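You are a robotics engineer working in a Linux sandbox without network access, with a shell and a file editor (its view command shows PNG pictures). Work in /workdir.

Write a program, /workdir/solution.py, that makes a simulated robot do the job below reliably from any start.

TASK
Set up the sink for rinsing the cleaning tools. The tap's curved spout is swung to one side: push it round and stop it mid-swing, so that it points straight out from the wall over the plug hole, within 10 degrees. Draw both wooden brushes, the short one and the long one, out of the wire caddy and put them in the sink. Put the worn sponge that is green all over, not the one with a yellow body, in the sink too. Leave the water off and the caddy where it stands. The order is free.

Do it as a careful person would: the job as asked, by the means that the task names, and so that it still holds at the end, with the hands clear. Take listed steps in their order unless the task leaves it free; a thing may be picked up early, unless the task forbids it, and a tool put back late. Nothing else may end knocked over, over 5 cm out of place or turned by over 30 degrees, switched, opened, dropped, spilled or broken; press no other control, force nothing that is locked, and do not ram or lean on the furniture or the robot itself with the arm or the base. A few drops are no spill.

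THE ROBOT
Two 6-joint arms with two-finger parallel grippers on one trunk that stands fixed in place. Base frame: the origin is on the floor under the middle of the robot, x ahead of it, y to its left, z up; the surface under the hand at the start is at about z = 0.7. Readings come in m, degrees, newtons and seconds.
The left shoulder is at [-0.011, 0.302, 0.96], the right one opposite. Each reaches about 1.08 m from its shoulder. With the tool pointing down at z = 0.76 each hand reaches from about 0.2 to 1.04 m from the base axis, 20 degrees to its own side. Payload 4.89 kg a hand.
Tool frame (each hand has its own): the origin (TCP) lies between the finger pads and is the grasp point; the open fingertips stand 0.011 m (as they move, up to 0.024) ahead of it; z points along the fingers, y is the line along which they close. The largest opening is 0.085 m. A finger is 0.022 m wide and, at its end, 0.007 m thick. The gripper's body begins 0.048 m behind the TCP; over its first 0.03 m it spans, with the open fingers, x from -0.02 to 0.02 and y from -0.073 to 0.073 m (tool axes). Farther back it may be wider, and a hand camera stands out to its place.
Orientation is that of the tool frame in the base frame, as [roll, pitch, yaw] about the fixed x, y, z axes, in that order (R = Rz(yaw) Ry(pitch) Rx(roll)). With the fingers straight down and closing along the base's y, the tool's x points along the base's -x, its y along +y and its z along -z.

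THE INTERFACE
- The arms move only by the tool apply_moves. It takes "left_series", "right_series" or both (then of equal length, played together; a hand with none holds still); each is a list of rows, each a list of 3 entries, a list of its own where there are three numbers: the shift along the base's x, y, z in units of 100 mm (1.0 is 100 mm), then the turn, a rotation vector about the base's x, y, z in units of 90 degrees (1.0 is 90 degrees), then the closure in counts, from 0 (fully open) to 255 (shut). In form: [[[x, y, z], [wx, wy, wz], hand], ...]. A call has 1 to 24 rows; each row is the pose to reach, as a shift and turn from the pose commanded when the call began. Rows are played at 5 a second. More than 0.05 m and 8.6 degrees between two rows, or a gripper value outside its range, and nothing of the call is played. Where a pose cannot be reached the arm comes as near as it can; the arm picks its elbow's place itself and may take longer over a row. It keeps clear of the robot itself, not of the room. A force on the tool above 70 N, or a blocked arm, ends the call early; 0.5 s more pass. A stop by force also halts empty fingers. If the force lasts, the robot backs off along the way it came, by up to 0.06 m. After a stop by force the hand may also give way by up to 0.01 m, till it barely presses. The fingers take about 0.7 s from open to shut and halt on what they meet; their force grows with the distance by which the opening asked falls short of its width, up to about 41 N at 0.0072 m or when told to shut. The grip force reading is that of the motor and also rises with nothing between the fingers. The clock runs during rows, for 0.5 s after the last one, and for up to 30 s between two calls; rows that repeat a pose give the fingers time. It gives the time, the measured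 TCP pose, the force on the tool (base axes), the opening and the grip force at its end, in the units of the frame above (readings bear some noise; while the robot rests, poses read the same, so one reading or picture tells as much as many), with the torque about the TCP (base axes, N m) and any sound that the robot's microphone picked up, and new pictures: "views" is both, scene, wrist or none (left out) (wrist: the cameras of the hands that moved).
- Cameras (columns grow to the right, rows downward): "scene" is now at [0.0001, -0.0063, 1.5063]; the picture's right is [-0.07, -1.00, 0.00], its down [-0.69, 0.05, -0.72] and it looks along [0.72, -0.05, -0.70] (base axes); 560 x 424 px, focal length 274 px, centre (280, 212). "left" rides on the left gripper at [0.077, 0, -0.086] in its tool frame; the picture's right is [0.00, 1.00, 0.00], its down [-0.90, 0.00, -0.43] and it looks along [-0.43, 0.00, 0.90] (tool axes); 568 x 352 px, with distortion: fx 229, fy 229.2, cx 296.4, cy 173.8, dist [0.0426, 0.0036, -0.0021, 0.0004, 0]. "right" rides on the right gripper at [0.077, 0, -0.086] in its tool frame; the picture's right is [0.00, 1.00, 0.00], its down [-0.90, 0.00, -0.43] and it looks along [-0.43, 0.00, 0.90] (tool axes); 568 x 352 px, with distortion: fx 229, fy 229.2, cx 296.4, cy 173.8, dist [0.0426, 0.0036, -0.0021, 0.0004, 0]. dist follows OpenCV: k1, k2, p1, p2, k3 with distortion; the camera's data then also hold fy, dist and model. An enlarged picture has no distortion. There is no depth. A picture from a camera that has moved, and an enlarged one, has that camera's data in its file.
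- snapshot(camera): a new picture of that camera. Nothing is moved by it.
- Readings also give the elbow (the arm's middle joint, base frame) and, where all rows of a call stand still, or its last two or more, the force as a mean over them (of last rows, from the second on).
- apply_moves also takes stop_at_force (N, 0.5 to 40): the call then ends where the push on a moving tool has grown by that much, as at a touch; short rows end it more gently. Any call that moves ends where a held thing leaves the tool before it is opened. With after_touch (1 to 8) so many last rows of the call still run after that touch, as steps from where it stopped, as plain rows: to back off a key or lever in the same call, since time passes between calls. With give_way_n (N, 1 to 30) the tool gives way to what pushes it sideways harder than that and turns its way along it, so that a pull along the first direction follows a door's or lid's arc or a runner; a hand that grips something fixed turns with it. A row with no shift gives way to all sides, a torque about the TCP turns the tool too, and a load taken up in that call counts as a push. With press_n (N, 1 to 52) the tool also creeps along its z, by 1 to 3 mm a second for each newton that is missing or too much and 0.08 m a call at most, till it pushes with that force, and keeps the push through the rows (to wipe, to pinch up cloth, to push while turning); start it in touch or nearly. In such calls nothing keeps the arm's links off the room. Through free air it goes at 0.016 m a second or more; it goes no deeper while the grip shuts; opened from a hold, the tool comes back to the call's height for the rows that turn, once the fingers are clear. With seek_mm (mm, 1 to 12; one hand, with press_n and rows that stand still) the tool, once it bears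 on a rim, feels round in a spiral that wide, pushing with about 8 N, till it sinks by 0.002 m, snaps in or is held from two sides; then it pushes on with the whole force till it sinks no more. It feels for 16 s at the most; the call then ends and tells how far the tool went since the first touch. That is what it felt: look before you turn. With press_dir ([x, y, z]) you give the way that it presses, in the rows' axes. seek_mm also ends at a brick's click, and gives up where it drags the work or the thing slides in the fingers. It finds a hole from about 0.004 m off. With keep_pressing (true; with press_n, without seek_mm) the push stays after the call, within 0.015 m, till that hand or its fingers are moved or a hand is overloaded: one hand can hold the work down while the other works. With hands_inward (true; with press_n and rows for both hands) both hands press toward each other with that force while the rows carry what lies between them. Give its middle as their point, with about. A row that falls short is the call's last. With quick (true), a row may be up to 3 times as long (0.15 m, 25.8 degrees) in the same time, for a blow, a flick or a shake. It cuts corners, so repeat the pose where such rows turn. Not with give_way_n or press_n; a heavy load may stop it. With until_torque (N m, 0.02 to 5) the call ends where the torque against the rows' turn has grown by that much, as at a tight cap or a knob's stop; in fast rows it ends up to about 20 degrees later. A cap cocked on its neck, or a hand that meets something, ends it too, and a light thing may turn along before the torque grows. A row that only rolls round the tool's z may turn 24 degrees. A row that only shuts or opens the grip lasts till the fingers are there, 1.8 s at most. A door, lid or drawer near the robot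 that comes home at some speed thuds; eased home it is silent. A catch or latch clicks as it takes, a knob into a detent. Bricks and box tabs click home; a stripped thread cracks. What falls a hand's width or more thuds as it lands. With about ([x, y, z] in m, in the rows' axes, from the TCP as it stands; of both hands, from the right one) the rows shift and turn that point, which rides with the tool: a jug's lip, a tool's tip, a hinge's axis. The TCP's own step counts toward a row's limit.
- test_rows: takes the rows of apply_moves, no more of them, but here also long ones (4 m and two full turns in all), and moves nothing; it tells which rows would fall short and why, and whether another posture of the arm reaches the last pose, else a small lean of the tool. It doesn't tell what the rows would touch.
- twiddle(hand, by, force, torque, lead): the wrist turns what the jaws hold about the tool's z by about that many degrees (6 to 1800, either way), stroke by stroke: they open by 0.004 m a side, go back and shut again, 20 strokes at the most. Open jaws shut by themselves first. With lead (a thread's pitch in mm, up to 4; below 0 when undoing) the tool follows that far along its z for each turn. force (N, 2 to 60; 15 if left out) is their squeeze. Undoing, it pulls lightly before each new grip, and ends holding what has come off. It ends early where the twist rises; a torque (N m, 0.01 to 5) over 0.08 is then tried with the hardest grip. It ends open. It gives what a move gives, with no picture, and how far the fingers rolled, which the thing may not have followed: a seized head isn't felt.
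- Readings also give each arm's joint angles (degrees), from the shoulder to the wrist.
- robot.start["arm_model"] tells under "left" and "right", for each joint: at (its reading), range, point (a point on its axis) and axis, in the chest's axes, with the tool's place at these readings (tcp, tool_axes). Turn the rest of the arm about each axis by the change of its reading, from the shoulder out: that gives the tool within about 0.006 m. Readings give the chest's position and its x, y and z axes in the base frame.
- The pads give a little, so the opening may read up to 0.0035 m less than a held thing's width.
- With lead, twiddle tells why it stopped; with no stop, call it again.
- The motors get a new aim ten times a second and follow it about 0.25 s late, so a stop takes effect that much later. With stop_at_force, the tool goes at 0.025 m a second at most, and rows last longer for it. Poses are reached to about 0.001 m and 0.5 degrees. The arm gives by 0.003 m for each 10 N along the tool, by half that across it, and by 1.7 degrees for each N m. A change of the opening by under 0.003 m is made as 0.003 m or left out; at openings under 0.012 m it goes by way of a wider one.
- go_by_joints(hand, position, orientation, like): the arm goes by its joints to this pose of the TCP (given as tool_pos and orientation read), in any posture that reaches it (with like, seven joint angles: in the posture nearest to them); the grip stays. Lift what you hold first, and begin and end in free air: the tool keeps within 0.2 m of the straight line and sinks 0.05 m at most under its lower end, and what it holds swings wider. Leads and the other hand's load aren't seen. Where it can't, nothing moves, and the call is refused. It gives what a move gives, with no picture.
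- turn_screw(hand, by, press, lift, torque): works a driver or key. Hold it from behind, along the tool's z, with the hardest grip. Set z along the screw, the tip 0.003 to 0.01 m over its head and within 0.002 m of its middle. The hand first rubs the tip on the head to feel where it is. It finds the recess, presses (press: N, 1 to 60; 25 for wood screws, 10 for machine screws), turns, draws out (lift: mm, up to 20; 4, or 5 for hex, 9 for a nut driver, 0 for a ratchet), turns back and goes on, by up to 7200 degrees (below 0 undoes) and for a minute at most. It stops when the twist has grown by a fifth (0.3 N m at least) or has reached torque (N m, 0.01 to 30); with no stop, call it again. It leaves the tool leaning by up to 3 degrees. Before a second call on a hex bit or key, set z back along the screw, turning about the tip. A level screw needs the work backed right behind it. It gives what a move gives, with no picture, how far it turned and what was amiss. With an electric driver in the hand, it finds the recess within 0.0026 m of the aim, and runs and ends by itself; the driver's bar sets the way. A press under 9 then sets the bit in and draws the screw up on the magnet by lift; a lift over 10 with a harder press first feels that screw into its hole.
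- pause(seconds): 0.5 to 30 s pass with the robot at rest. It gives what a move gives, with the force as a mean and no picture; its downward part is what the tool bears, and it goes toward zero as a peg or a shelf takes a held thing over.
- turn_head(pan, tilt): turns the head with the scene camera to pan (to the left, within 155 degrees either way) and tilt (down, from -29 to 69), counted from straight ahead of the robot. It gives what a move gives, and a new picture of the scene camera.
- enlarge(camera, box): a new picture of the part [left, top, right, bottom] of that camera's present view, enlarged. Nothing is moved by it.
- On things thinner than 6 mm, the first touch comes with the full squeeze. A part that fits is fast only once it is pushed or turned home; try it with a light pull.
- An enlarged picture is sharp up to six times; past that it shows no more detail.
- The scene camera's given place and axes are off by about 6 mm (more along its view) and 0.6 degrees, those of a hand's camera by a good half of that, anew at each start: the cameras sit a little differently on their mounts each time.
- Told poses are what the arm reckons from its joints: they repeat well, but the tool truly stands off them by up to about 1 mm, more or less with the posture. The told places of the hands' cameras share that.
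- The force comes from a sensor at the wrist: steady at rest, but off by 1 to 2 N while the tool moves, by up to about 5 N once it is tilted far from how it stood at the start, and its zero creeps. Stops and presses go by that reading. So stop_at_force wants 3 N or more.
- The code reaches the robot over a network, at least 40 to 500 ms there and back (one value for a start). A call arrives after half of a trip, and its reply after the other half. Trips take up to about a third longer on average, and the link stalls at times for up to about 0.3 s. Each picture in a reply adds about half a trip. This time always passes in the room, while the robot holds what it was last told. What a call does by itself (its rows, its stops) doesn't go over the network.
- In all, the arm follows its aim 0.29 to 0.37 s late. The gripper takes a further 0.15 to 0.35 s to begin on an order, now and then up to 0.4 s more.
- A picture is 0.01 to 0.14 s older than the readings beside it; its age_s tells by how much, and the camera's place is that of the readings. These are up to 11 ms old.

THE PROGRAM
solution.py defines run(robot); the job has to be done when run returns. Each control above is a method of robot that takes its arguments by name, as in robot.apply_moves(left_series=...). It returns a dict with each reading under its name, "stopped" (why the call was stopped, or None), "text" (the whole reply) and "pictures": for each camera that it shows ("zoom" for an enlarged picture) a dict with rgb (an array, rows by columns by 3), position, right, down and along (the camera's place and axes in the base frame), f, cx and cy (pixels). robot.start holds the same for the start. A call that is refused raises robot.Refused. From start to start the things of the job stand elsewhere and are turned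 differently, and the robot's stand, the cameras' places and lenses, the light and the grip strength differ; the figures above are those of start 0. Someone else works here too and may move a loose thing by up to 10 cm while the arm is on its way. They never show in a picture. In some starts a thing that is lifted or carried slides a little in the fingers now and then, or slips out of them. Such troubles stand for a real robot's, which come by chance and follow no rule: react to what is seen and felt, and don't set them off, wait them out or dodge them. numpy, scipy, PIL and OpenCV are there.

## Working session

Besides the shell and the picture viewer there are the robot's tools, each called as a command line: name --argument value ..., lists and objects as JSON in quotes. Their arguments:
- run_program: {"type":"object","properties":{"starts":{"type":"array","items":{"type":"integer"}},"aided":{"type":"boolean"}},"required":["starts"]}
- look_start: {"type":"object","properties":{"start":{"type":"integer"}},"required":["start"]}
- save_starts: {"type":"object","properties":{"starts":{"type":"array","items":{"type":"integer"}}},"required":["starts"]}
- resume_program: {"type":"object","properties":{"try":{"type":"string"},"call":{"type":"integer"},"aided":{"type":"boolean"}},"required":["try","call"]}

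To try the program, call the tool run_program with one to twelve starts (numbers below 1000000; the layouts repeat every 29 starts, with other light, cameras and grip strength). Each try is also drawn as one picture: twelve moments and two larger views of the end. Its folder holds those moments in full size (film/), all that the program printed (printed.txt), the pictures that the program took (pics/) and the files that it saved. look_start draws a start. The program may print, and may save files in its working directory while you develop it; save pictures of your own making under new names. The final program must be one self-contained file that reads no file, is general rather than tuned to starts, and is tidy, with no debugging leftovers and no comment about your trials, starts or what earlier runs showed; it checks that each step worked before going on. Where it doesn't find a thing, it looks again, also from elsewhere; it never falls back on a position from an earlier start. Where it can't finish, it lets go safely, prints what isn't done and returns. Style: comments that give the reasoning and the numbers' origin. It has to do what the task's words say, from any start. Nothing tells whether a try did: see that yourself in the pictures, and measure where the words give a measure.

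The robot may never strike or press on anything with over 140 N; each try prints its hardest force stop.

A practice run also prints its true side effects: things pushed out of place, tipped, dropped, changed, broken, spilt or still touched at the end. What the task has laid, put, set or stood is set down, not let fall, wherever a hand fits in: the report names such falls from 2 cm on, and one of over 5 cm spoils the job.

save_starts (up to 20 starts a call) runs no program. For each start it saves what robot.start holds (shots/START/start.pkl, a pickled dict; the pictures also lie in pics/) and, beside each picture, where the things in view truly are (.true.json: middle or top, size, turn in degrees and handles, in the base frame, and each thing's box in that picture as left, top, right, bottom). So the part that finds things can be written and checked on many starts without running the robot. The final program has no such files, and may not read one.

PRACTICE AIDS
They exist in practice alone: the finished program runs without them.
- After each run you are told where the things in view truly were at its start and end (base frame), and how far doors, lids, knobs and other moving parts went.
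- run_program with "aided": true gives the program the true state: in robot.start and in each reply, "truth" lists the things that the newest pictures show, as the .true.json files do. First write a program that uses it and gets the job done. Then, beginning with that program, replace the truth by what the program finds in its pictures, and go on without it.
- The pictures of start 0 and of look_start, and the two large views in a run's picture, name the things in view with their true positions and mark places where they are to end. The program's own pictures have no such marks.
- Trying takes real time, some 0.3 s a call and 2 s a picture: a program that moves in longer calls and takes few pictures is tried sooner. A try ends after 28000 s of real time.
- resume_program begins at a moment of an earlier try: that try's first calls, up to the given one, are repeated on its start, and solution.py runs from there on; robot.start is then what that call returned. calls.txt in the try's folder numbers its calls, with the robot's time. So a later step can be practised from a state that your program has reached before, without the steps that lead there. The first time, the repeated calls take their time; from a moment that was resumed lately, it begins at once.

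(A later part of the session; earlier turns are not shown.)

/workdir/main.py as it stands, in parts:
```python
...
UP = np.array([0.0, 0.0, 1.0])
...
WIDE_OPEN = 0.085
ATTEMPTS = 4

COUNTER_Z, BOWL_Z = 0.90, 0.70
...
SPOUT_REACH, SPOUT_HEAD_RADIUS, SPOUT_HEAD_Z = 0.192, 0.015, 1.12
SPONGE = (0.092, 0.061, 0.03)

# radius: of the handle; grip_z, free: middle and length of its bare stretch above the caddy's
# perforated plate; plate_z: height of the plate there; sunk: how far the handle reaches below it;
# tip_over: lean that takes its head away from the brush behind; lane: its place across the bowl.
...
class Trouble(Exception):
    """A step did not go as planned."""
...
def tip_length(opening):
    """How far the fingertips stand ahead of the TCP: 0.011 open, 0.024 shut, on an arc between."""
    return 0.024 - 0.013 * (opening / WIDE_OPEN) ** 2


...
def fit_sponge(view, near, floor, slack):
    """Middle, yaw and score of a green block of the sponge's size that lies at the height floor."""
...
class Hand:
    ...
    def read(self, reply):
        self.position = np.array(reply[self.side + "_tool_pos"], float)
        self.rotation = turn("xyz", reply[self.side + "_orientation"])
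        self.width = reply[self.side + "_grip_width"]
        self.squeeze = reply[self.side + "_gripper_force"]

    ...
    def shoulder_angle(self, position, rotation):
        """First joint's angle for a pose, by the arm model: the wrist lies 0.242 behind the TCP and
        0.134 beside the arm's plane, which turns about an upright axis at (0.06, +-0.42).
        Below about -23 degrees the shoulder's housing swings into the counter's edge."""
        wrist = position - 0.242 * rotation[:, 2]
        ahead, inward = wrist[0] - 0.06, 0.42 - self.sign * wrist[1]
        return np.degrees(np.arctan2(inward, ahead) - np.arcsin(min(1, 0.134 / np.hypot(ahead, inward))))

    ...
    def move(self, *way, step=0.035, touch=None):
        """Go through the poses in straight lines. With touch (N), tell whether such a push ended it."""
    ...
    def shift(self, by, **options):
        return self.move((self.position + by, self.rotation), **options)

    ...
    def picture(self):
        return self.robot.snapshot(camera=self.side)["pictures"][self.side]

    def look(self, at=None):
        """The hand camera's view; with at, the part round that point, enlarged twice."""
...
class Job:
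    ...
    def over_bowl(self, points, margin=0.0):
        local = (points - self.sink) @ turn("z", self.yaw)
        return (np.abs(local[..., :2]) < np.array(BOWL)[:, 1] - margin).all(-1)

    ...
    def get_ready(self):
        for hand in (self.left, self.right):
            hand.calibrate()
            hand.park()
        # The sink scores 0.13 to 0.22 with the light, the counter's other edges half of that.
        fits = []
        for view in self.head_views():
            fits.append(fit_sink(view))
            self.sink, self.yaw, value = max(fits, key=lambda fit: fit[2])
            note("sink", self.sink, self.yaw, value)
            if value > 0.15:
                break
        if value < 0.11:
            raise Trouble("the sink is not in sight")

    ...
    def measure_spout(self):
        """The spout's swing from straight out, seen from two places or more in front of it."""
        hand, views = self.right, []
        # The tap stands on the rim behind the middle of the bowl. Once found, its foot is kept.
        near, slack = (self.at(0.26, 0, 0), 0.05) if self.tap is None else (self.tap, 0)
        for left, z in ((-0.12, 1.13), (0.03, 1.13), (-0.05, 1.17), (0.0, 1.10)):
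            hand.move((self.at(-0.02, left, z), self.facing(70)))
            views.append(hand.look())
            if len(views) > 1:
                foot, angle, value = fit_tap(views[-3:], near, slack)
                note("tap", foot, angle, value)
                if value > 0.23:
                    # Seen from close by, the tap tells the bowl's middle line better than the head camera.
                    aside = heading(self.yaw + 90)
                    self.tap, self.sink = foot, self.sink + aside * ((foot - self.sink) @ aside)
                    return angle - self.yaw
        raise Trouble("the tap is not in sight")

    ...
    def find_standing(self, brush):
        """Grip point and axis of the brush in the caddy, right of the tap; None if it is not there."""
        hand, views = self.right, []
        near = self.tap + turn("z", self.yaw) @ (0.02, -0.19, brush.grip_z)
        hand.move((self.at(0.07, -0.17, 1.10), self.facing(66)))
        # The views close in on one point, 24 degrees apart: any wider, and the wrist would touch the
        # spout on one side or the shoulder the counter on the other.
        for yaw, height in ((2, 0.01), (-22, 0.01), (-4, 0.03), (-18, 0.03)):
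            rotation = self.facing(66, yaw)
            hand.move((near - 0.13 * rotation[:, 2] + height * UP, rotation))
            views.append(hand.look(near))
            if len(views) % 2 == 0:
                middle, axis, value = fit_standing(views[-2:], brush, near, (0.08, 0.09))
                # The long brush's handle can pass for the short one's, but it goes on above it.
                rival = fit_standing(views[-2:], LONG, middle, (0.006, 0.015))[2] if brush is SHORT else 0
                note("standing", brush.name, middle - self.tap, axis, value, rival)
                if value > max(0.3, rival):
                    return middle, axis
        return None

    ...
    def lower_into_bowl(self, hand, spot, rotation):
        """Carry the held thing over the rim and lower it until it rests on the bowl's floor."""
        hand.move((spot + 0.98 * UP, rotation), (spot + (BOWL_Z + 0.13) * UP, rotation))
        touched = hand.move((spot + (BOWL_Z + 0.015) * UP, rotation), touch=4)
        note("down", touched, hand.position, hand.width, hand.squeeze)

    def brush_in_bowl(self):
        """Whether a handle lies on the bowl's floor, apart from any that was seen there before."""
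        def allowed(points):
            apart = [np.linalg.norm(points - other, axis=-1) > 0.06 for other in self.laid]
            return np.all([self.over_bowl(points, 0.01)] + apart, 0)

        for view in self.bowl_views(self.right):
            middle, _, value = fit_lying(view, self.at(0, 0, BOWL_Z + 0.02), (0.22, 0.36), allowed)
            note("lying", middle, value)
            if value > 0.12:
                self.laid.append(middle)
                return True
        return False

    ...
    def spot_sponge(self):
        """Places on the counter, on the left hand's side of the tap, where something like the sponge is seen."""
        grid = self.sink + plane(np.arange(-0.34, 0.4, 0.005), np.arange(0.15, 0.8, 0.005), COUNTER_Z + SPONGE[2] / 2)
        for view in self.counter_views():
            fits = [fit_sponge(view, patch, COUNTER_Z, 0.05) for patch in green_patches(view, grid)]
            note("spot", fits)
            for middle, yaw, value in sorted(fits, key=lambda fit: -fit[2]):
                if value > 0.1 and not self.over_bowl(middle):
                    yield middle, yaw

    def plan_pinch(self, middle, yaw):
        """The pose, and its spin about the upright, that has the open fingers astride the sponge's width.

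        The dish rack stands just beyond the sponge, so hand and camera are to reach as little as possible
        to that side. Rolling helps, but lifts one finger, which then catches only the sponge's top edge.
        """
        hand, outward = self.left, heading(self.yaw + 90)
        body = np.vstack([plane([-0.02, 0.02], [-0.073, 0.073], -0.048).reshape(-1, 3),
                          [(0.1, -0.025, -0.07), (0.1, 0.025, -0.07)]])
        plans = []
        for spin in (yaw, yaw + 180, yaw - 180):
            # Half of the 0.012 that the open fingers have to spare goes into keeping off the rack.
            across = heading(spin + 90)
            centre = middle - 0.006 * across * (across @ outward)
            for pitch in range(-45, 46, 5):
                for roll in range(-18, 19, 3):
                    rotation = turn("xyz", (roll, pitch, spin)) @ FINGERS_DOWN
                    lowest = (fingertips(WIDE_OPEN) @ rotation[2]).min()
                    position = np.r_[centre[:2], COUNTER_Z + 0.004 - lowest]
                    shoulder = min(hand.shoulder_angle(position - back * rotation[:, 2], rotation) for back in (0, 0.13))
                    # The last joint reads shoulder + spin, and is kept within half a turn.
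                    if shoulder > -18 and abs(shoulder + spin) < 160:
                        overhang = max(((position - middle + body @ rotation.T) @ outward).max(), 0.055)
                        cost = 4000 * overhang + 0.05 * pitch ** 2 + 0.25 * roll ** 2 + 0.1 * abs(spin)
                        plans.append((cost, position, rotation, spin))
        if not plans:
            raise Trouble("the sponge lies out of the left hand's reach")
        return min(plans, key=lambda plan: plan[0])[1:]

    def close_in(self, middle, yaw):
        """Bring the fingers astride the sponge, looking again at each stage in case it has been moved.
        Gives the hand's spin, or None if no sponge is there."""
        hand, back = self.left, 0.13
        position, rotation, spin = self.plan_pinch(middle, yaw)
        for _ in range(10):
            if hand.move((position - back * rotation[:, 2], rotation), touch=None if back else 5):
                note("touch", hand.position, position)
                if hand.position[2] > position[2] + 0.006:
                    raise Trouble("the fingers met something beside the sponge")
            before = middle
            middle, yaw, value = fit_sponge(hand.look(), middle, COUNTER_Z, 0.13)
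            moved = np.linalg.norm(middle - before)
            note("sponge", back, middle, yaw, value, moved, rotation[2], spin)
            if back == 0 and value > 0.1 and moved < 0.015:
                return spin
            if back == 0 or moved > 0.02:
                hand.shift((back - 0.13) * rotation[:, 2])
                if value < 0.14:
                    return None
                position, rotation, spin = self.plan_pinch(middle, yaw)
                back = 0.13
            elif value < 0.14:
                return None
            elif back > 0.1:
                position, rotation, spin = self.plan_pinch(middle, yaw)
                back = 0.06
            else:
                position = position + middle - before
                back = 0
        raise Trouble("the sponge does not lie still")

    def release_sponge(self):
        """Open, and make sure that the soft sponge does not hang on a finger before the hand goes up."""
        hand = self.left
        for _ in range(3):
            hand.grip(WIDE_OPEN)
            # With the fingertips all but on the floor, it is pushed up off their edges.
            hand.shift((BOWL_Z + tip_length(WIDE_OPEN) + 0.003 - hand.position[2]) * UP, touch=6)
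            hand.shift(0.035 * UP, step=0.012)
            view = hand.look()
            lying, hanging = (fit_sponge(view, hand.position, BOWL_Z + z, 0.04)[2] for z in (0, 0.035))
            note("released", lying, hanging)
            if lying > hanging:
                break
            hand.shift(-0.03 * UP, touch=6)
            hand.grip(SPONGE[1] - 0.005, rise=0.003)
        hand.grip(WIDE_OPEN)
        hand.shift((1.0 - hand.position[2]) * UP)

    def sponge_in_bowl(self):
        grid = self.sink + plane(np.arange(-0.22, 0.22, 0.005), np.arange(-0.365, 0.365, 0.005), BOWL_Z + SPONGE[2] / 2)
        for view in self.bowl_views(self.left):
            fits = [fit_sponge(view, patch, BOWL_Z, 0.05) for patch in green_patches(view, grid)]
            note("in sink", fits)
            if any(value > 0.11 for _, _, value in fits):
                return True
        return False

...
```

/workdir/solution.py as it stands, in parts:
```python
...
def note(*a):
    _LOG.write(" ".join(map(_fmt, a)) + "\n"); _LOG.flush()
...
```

run_program --starts '[11,13,15,16]' --aided true

```text
start 11: the program ran to its end; ended at 282 s after 193 calls; force stops 0; side effects: coconut fibre pot brush was let fall 3 cm into its place; picture: runs/015_start11/film.png
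truly, at the start (base frame, m): tap spout middle [0.708, -0.157, 1.193], turned to 50.0 degrees (shut 0.0, open 55.0); wooden dish brush middle [0.81, -0.26, 1.03], turned 146.0 degrees; sink bowl top [0.513, -0.085, 0.7], turned -90.0 degrees; coconut fibre pot brush middle [0.762, -0.265, 1.004], turned 130.0 degrees; worn stained sponge middle [0.587, 0.4, 0.916]
truly, at the end (base frame, m): tap spout middle [0.673, -0.082, 1.193], turned to -0.5 degrees (shut 0.0, open 55.0); wooden dish brush middle [0.466, -0.208, 0.721], turned 177.0 degrees; sink bowl top [0.513, -0.085, 0.7], turned -90.0 degrees; coconut fibre pot brush middle [0.764, -0.266, 0.982], turned 103.0 degrees; worn stained sponge middle [0.478, 0.082, 0.716]; soap pump middle [0.79, -0.374, 1.051], slid to -0.0 (shut 0.0, open 0.011); pump collar middle [0.797, -0.374, 0.985], turned -90.0 degrees; tap lever middle [0.782, -0.17, 1.033], turned to 0.0 degrees (shut 0.0, open 18.0); clip jaw middle [0.722, -0.335, 0.923], turned to -0.0 degrees (shut -20.0, open 24.0); dish cloth middle [0.383, 0.572, 0.912], its own corners [[0.352, 0.611, 0.901], [0.326, 0.52, 0.901], [0.456, 0.5, 0.901], [0.478, 0.705, 0.904]], 32% lying open
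truly, parts that move: tap spout turns from 0 (shut) to 55 (open) degrees: 50 at the start, -0.5 to 50 on the way, -0.5 at the end; soap pump slides from 0 (shut) to 11 (open) mm: -0 at the start, -0 to -0 on the way, -0 at the end; tap lever turns from 0 (shut) to 18 (open) degrees: 0 at the start, 0 to 0 on the way, 0 at the end; tap heat hub turns from 0 (shut) to 70 (open) degrees: -0 at the start, -0 to -0 on the way, -0 at the end; clip jaw turns from -20 (shut) to 24 (open) degrees: -0 at the start, -0 to -0 on the way, -0 at the end; right sink cupboard door turns from 0 (shut) to 108 (open) degrees: 0 at the start, 0 to 0 on the way, 0 at the end; left sink cupboard door turns from 0 (shut) to 108 (open) degrees: 0 at the start, 0 to 0 on the way, 0 at the end
Not done: the short brush is not in the sink (the short brush is neither in the caddy nor in the bowl).

start 13: the program ran to its end; ended at 288 s after 185 calls; force stops 0; side effects: dish brush was dropped, not set down; wooden dish brush was let fall 8 cm into its place; picture: runs/015_start13/film.png
truly, at the start (base frame, m): tap spout middle [0.708, -0.207, 1.193], turned to 50.0 degrees (shut 0.0, open 55.0); wooden dish brush middle [0.81, -0.31, 1.03], turned 146.0 degrees; sink bowl top [0.513, -0.135, 0.7], turned -90.0 degrees; coconut fibre pot brush middle [0.762, -0.315, 1.004], turned 130.0 degrees; worn stained sponge middle [0.329, 0.318, 0.916]; soap pump middle [0.791, -0.424, 1.051], slid to -0.0 (shut 0.0, open 0.011); tap lever middle [0.782, -0.22, 1.033], turned to 0.0 degrees (shut 0.0, open 18.0); pump collar middle [0.798, -0.424, 0.985], turned -91.0 degrees; tap heat hub middle [0.77, -0.195, 0.997], turned to -0.0 degrees (shut 0.0, open 70.0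); clip jaw middle [0.723, -0.384, 0.924], turned to -0.0 degrees (shut -20.0, open 24.0)
truly, at the end (base frame, m): tap spout middle [0.673, -0.131, 1.193], turned to -0.6 degrees (shut 0.0, open 55.0); wooden dish brush middle [0.829, -0.266, 1.002], turned -58.0 degrees; sink bowl top [0.513, -0.135, 0.7], turned -90.0 degrees; coconut fibre pot brush middle [0.599, -0.459, 0.71], turned -82.0 degrees; worn stained sponge middle [0.473, 0.029, 0.716]; dish cloth middle [0.383, 0.522, 0.912], its own corners [[0.352, 0.561, 0.901], [0.326, 0.47, 0.901], [0.456, 0.45, 0.901], [0.478, 0.655, 0.904]], 32% lying open; soap pump middle [0.791, -0.423, 1.051], slid to -0.0 (shut 0.0, open 0.011); tap lever middle [0.782, -0.22, 1.033], turned to 0.0 degrees (shut 0.0, open 18.0); pump collar middle [0.798, -0.424, 0.985], turned -91.0 degrees; tap heat hub middle [0.77, -0.195, 0.997], turned to -0.0 degrees (shut 0.0, open 70.0); clip jaw middle [0.722, -0.385, 0.924], turned to -0.0 degrees (shut -20.0, open 24.0)
truly, parts that move: tap spout turns from 0 (shut) to 55 (open) degrees: 50 at the start, -0.6 to 50 on the way, -0.6 at the end; soap pump slides from 0 (shut) to 11 (open) mm: -0 at the start, -0 to -0 on the way, -0 at the end; tap lever turns from 0 (shut) to 18 (open) degrees: 0 at the start, 0 to 0 on the way, 0 at the end; tap heat hub turns from 0 (shut) to 70 (open) degrees: -0 at the start, -0 to 1.4 on the way, -0 at the end; clip jaw turns from -20 (shut) to 24 (open) degrees: -0 at the start, -0 to -0 on the way, -0 at the end; dishwasher program dial turns from 0 (shut) to 240 (open) degrees: 0 at the start, 0 to 0 on the way, 0 at the end; left sink cupboard door turns from 0 (shut) to 108 (open) degrees: 0 at the start, 0 to 0 on the way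, 0 at the end
Not done: the long brush is not in the sink (the fingers met something in front of the long brush).

start 15: the program ran to its end; ended at 239 s after 155 calls; force stops 0; side effects: pot brush was dropped, not set down; coconut fibre pot brush was let fall 27 cm into its place; picture: runs/015_start15/film.png
truly, at the start (base frame, m): tap spout middle [0.708, -0.157, 1.193], turned to 50.0 degrees (shut 0.0, open 55.0); wooden dish brush middle [0.81, -0.26, 1.03], turned 146.0 degrees; sink bowl top [0.513, -0.085, 0.7], turned -90.0 degrees; coconut fibre pot brush middle [0.762, -0.265, 1.004], turned 130.0 degrees; worn stained sponge middle [0.467, 0.403, 0.916]; tap lever middle [0.782, -0.17, 1.033], turned to 0.0 degrees (shut 0.0, open 18.0); soap pump middle [0.791, -0.374, 1.051], slid to -0.0 (shut 0.0, open 0.011); tap heat hub middle [0.77, -0.145, 0.997], turned to -0.0 degrees (shut 0.0, open 70.0); pump collar middle [0.798, -0.374, 0.985], turned -91.0 degrees; clip jaw middle [0.723, -0.334, 0.924], turned to -0.0 degrees (shut -20.0, open 24.0); wire hanging clip middle [0.747, -0.333, 0.935], turned -90.0 degrees; soap dispenser middle [0.798, -0.374, 0.98], turned -91.0 degrees; wooden chopping board middle [0.881, -0.19, 1.093], turned -90.0 degrees; wire sink caddy middle [0.805, -0.317, 0.958], turned -90.0 degrees; striped knitted scrubber middle [0.728, -0.33, 0.86], its own corners [[0.726, -0.287, 0.813], [0.727, -0.363, 0.805], [0.735, -0.374, 0.906], [0.728, -0.299, 0.915]], 15% lying open
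truly, at the end (base frame, m): tap spout middle [0.673, -0.084, 1.193], turned to 0.6 degrees (shut 0.0, open 55.0); wooden dish brush middle [0.493, -0.207, 0.718], turned 79.0 degrees; sink bowl top [0.513, -0.085, 0.7], turned -90.0 degrees; coconut fibre pot brush middle [0.583, -0.361, 0.732], turned -34.0 degrees; worn stained sponge middle [0.487, 0.073, 0.716]; soap pump middle [0.791, -0.374, 1.051], slid to -0.0 (shut 0.0, open 0.011); pump collar middle [0.798, -0.374, 0.985], turned -91.0 degrees; tap lever middle [0.782, -0.17, 1.033], turned to 0.0 degrees (shut 0.0, open 18.0); clip jaw middle [0.722, -0.334, 0.924], turned to -0.0 degrees (shut -20.0, open 24.0); dish cloth middle [0.383, 0.572, 0.912], its own corners [[0.352, 0.611, 0.901], [0.326, 0.52, 0.901], [0.456, 0.5, 0.901], [0.478, 0.705, 0.904]], 32% lying open
truly, parts that move: tap spout turns from 0 (shut) to 55 (open) degrees: 50 at the start, 0.6 to 50 on the way, 0.6 at the end; tap lever turns from 0 (shut) to 18 (open) degrees: 0 at the start, 0 to 0 on the way, 0 at the end; soap pump slides from 0 (shut) to 11 (open) mm: -0 at the start, -0 to -0 on the way, -0 at the end; tap heat hub turns from 0 (shut) to 70 (open) degrees: -0 at the start, -0 to -0 on the way, -0 at the end; clip jaw turns from -20 (shut) to 24 (open) degrees: -0 at the start, -0 to -0 on the way, -0 at the end; dishwasher wall switch turns from -10 (shut) to 10 (open) degrees: 10 at the start, 10 to 10 on the way, 10 at the end; dishwasher program dial turns from 0 (shut) to 240 (open) degrees: 0 at the start, 0 to 0 on the way, 0 at the end; left sink cupboard door turns from 0 (shut) to 108 (open) degrees: 0 at the start, 0 to 0 on the way, 0 at the end

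start 16: the program ran to its end; ended at 333 s after 169 calls; force stops 0; side effects: wooden dish brush was let fall 4 cm into its place; picture: runs/015_start16/film.png
truly, at the start (base frame, m): tap spout middle [0.708, -0.207, 1.193], turned to 50.0 degrees (shut 0.0, open 55.0); wooden dish brush middle [0.81, -0.31, 1.03], turned 146.0 degrees; sink bowl top [0.513, -0.135, 0.7], turned -90.0 degrees; coconut fibre pot brush middle [0.762, -0.315, 1.004], turned 130.0 degrees; worn stained sponge middle [0.62, 0.328, 0.916]
truly, at the end (base frame, m): tap spout middle [0.673, -0.131, 1.193], turned to -0.9 degrees (shut 0.0, open 55.0); wooden dish brush middle [0.832, -0.278, 1.038], turned 151.0 degrees; sink bowl top [0.513, -0.135, 0.7], turned -90.0 degrees; coconut fibre pot brush middle [0.476, -0.264, 0.732], turned 50.0 degrees; worn stained sponge middle [0.469, 0.032, 0.716]; dish cloth middle [0.383, 0.522, 0.912], its own corners [[0.352, 0.561, 0.901], [0.326, 0.47, 0.901], [0.456, 0.45, 0.901], [0.478, 0.655, 0.904]], 32% lying open; tap lever middle [0.782, -0.22, 1.033], turned to 0.0 degrees (shut 0.0, open 18.0); tap heat hub middle [0.77, -0.195, 0.997], turned to 0.5 degrees (shut 0.0, open 70.0); clip jaw middle [0.737, -0.395, 0.936], turned to -0.0 degrees (shut -20.0, open 24.0); soap pump middle [0.827, -0.426, 1.051], slid to -0.0 (shut 0.0, open 0.011)
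truly, parts that move: tap spout turns from 0 (shut) to 55 (open) degrees: 50 at the start, -0.9 to 50 on the way, -0.9 at the end; soap pump slides from 0 (shut) to 11 (open) mm: -0 at the start, -0 to -0 on the way, -0 at the end; tap lever turns from 0 (shut) to 18 (open) degrees: 0 at the start, 0 to 0 on the way, 0 at the end; tap heat hub turns from 0 (shut) to 70 (open) degrees: -0 at the start, -0 to 0.5 on the way, 0.5 at the end; clip jaw turns from -20 (shut) to 24 (open) degrees: -0 at the start, -0 to -0 on the way, -0 at the end; right sink cupboard door turns from 0 (shut) to 108 (open) degrees: 0 at the start, 0 to 0 on the way, 0 at the end; dishwasher wall switch turns from -10 (shut) to 10 (open) degrees: 10 at the start, 10 to 10 on the way, 10 at the end; left sink cupboard door turns from 0 (shut) to 108 (open) degrees: 0 at the start, 0 to 0 on the way, 0 at the end
Not done: the short brush is not in the sink (the fingers met something in front of the short brush).
```

```bash
cd /workdir && python3 summ.py 'runs/015_*' | sed 's/TROUBLE //g; s/induced[^>]*/ind/g; s/is neither[^>]*/lost/g; s/<<the held thing left the tool>>//g; s/the fingers met something in front of/met/g; s/the //g' | cut -c1-1000; for s in 11 13 15 16; do grep -h "cocon\|wooden" runs/015_start$s/trace.txt | sed -n 3,22p | tr -d ' ' | tr '\n' ';' | sed 's/coconu/S/g;s/wooden/L/g;s/0\././g'; echo; done
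```

```text
11      L0.46 L0.55 S0.20 in in in EXTRA empty False ly0.03 ly0.03 ly0.03 EXTRA empty False T50/0.43 T-1/0.34 st0.59/0.26 c0.67 <<ind>>  st0.34/0.42 st0.33/0.53 ly0.03 ly0.03 ly0.05 <<short brush lost>> st0.35/0.43 st0.34/0.54 ly0.03 ly0.03 ly0.04 <<short brush lost>> st0.32/0.40 st0.33/0.53 ly0.03 ly0.03 ly0.05 <<short brush lost>> st0.52/0 c0.28 <<met long brush>> st0.54/0 c0.29 dT0.726 ly0.25 sp0.18/0.12 <<biased [0.5018, 0.373, 0.915]>> g0.19 g0.20 g0.22 g0.20 dT0.723 r0.19/0.14 in0.17 T-1/0.34 Not done: short brush is not in sink (short brush lost
13      L0.48 L0.52 S0.19 in in in EXTRA empty False ly0.08 ly0.06 ly0.08 EXTRA empty False T51/0.40 T0/0.31 st0.53/0.25 c0.61 <<SOUND 52 (heard: thud, thud)>> <<ind>>  st0.31/0.60 st0.27/0.58 ly0.09 ly0.14 st0.58/0 c0.56 <<ind>>  st0.63/0 c0.62 <<met long brush>> st0.63/0 c0.62 <<met long brush>> st0.62/0 c0.62 <<met long brush>> sp0.19/0.09 <<biased [0.4235, 0.3184, 0.915]>> g0.16 g0.20 g0.20 g0.18 <<ind>>  sp0.18/0.09 g0.19 g0.20 g0.16 dT0.731 r0.19/0.12 in0.19 T0/0.31 Not done: long brush is not in sink (met long brush).
15      L0.44 L0.49 S0.16 in in in EXTRA empty False ly0.08 ly0.07 ly0.07 EXTRA empty False T50/0.40 T1/0.31 st0.59/0.27 c0.64 <<SOUND 53 (heard: thud)>> <<ind>>  st0.30/0.60 st0.31/0.57 ly0.20 st0.59/0 c0.59 <<ind>>  <<SOUND 93 (heard: thud, thud, thud)>> st0.16/0 st0.22/0 ly0.25 sp0.17/0.07 <<biased [0.4718, 0.3181, 0.915]>> g0.17 g0.21 g0.20 g0.20 <<ind>>  sp0.16/0.07 g0.20 g0.21 g0.20 dT0.733 r0.21/0.13 in0.16 T1/0.31 
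16      L0.46 L0.53 S0.19 in in in EXTRA empty False ly0.08 ly0.06 ly0.06 EXTRA empty False T51/0.41 T0/0.31 st0.62/0.28 c0.66 <<ind>>  st0.46/0.24 c0.53 <<met short brush>> st0.44/0.24 c0.53 <<met short brush>> st0.46/0.21 c0.55 <<met short brush>> st0.38/0 c0.40 <<met long brush>> st0.39/0 c0.38 dT0.745 ly0.25 sp0.17 <<biased [0.5464, 0.3782, 0.915]>> g0.21 g0.18 g0.19 g0.18 dT0.727 r0.18/0.13 in0.17 T0/0.31 Not done: short brush is not in sink (met short brush).
50S([.762,-.265,1.004],6,129.0);51L([.807,-.26,1.03],6,146.0);51S([.75,-.268,1.035],10,129.0);52S([.764,-.266,.984],52,93.0);53S([.764,-.266,.984],53,96.0);54S([.764,-.266,.984],54,96.0);55S([.764,-.266,.983],51,97.0);138S([.764,-.266,.982],52,103.0);154L([.807,-.261,1.03],9,144.0);155L([.782,-.267,1.148],8,144.0);156L([.703,-.266,1.159],8,144.0);157L([.467,-.191,.832],88,92.0);158L([.468,-.192,.729],88,93.0);159L([.466,-.208,.721],90,177.0);
51S([.74,-.317,1.092],11,129.0);52S([.599,-.455,.712],83,-85.0);53S([.599,-.459,.71],82,-82.0);87L([.81,-.31,1.03],7,146.0);88L([.796,-.314,1.138],4,145.0);89L([.773,-.281,1.11],49,106.0);90L([.829,-.266,1.002],141,-58.0);
50S([.763,-.265,1.004],5,128.0);51S([.736,-.267,1.1],11,128.0);52S([.729,-.267,1.1],11,128.0);53S([.556,-.373,.727],101,46.0);54S([.564,-.375,.732],116,29.0);86L([.81,-.26,1.03],6,145.0);87L([.781,-.267,1.146],9,145.0);88L([.766,-.267,1.148],9,145.0);89L([.746,-.23,1.117],42,105.0);90L([.761,-.261,1.106],20,81.0);91L([.765,-.284,1.112],38,72.0);92L([.669,-.285,1.141],39,72.0);93L([.493,-.207,.718],85,79.0);93S([.583,-.361,.732],116,-34.0);
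50S([.763,-.315,1.004],5,13.0);51L([.812,-.311,1.03],6,145.0);51S([.747,-.316,1.067],17,123.0);52S([.758,-.306,1.036],52,62.0);53L([.811,-.305,1.03],7,146.0);53S([.759,-.304,1.035],50,8.0);54L([.81,-.305,1.03],7,146.0);55L([.81,-.304,1.03],7,146.0);55S([.759,-.303,1.035],50,8.0);67S([.761,-.305,1.034],50,83.0);69L([.814,-.297,1.021],23,155.0);69S([.763,-.302,1.033],50,85.0);70S([.762,-.3,1.032],51,86.0);71S([.762,-.3,1.032],51,87.0);82S([.765,-.302,1.032],50,88.0);84L([.818,-.298,1.021],23,154.0);84S([.769,-.301,1.031],50,88.0);85L([.818,-.301,1.021],23,155.0);85S([.767,-.305,1.031],51,88.0);86S([.767,-.304,1.031],51,88.0);
```

```bash
cd /workdir && python3 - <<'E'
s=open('main.py').read()
def rep(a,b):
    global s
    assert s.count(a)==1,(s.count(a),a)
    s=s.replace(a,b)
rep("ATTEMPTS = 4","ATTEMPTS = 3")
rep("""        # The sink scores 0.13 to 0.22 with the light, the counter's other edges half of that.
""","""        # The sink's outline scores about 0.2, less in flat light; other edges reach half of that.
""")
rep("""                if value > 0.23:
""","""                # The tap's whole outline scores 0.3 to 0.4, a little less in a blurred picture.
                if value > 0.23:
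""")
rep("""                if value > max(0.3, rival):
""","""                # A handle scores about 0.6, or 0.4 with one side in shade; the caddy's wires 0.2.
                if value > max(0.3, rival):
""")
rep("""        touched = hand.move((spot + (BOWL_Z + 0.015) * UP, rotation), touch=4)
        note("down", touched, hand.position, hand.width, hand.squeeze)
""","""        # 4 N is just above the force reading's wander. Without a touch, the tips end on the floor.
        hand.move((spot + (BOWL_Z + tip_length(hand.width)) * UP, rotation), touch=4)
        note("down", "T", hand.position, hand.width, hand.squeeze)
""")
rep("""            if value > 0.12:
                self.laid.append(middle)""","""            # Wood on steel scores the full 0.25; gleams on the bare floor stay under 0.1.
            if value > 0.13:
                self.laid.append(middle)""")
old=s[s.index("    def close_in(self, middle, yaw):"):s.index("    def release_sponge(self):")]
new='''    def close_in(self, middle, yaw):
        """Bring the fingers astride the sponge in three stages, looking again at each in case it has been
        moved. Gives the hand's spin, or None if no sponge is there."""
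        hand, far, near = self.left, 0.13, 0.06
        back = far
        for _ in range(10):
            if back:
                position, rotation, spin = self.plan_pinch(middle, yaw)
                hand.move((position - back * rotation[:, 2], rotation))
            elif hand.move((position, rotation), touch=5) and hand.position[2] > position[2] + 0.006:
                raise Trouble("the fingers met something beside the sponge")
            before = middle
            middle, yaw, value = fit_sponge(hand.look(), middle, COUNTER_Z, 0.13)
            moved = np.linalg.norm(middle - before)
            note("sponge", back, middle, yaw, value, moved, rotation[2], spin)
            if value < SPONGE_SEEN or moved > 0.018:
                hand.shift((back - far) * rotation[:, 2])
                if value < SPONGE_SEEN:
                    return None
                back = far
            elif back == far:
                back = near
            elif back == near:
                position, back = position + middle - before, 0
            else:
                return spin
        raise Trouble("the sponge does not lie still")

'''
s=s.replace(old,new)
rep("SPONGE = (0.092, 0.061, 0.03)\n","""SPONGE = (0.092, 0.061, 0.03)
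# In fit_sponge the green sponge scores 0.15 to 0.2, stains on the counter or the steel under 0.09.
SPONGE_SEEN = 0.11
""")
rep("if value > 0.1 and not self.over_bowl(middle):","if value > SPONGE_SEEN and not self.over_bowl(middle):")
rep("if any(value > 0.11 for _, _, value in fits):","if any(value > SPONGE_SEEN for _, _, value in fits):")
open('main.py','w').write(s)
E
cat > build.sh <<'E'
#!/bin/sh
# final build: main.py without its development notes
grep -v '^ *note(' main.py > solution.py && python3 -m py_compile solution.py && (python3 -m pyflakes solution.py 2>/dev/null; awk 'length>120{print FILENAME": "FNR}' solution.py; grep -c note solution.py)
E
chmod +x build.sh; ./build.sh; grep -h "^down" runs/01[123]_*/log.txt | awk '{print $5}' | tr -d ']' | sort | sed -n '1p;$p'
```

```text
solution.py: 657
0
0.7235
0.7428
```

```bash
cd /workdir && python3 - <<'E'
s=open('main.py').read()
def rep(a,b):
    global s
    assert s.count(a)==1,(s.count(a),a)
    s=s.replace(a,b)
rep("""        # 4 N is just above the force reading's wander. Without a touch, the tips end on the floor.
        hand.move((spot + (BOWL_Z + tip_length(hand.width)) * UP, rotation), touch=4)
""","""        # The aim lies beyond the floor, so a touch ends the move; 4 N is just above the reading's wander.
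        hand.move((spot + (BOWL_Z + 0.015) * UP, rotation), touch=4)
""")
rep("""                    shoulder = min(hand.shoulder_angle(position - back * rotation[:, 2], rotation) for back in (0, 0.13))
""","""                    shoulder = min(hand.shoulder_angle(position - b * rotation[:, 2], rotation) for b in (0, 0.13))
""")
open('main.py','w').write(s)
E
./build.sh; cat main.py dev.py > solution.py; cp main.py main_v4.py
```

```text
0
```

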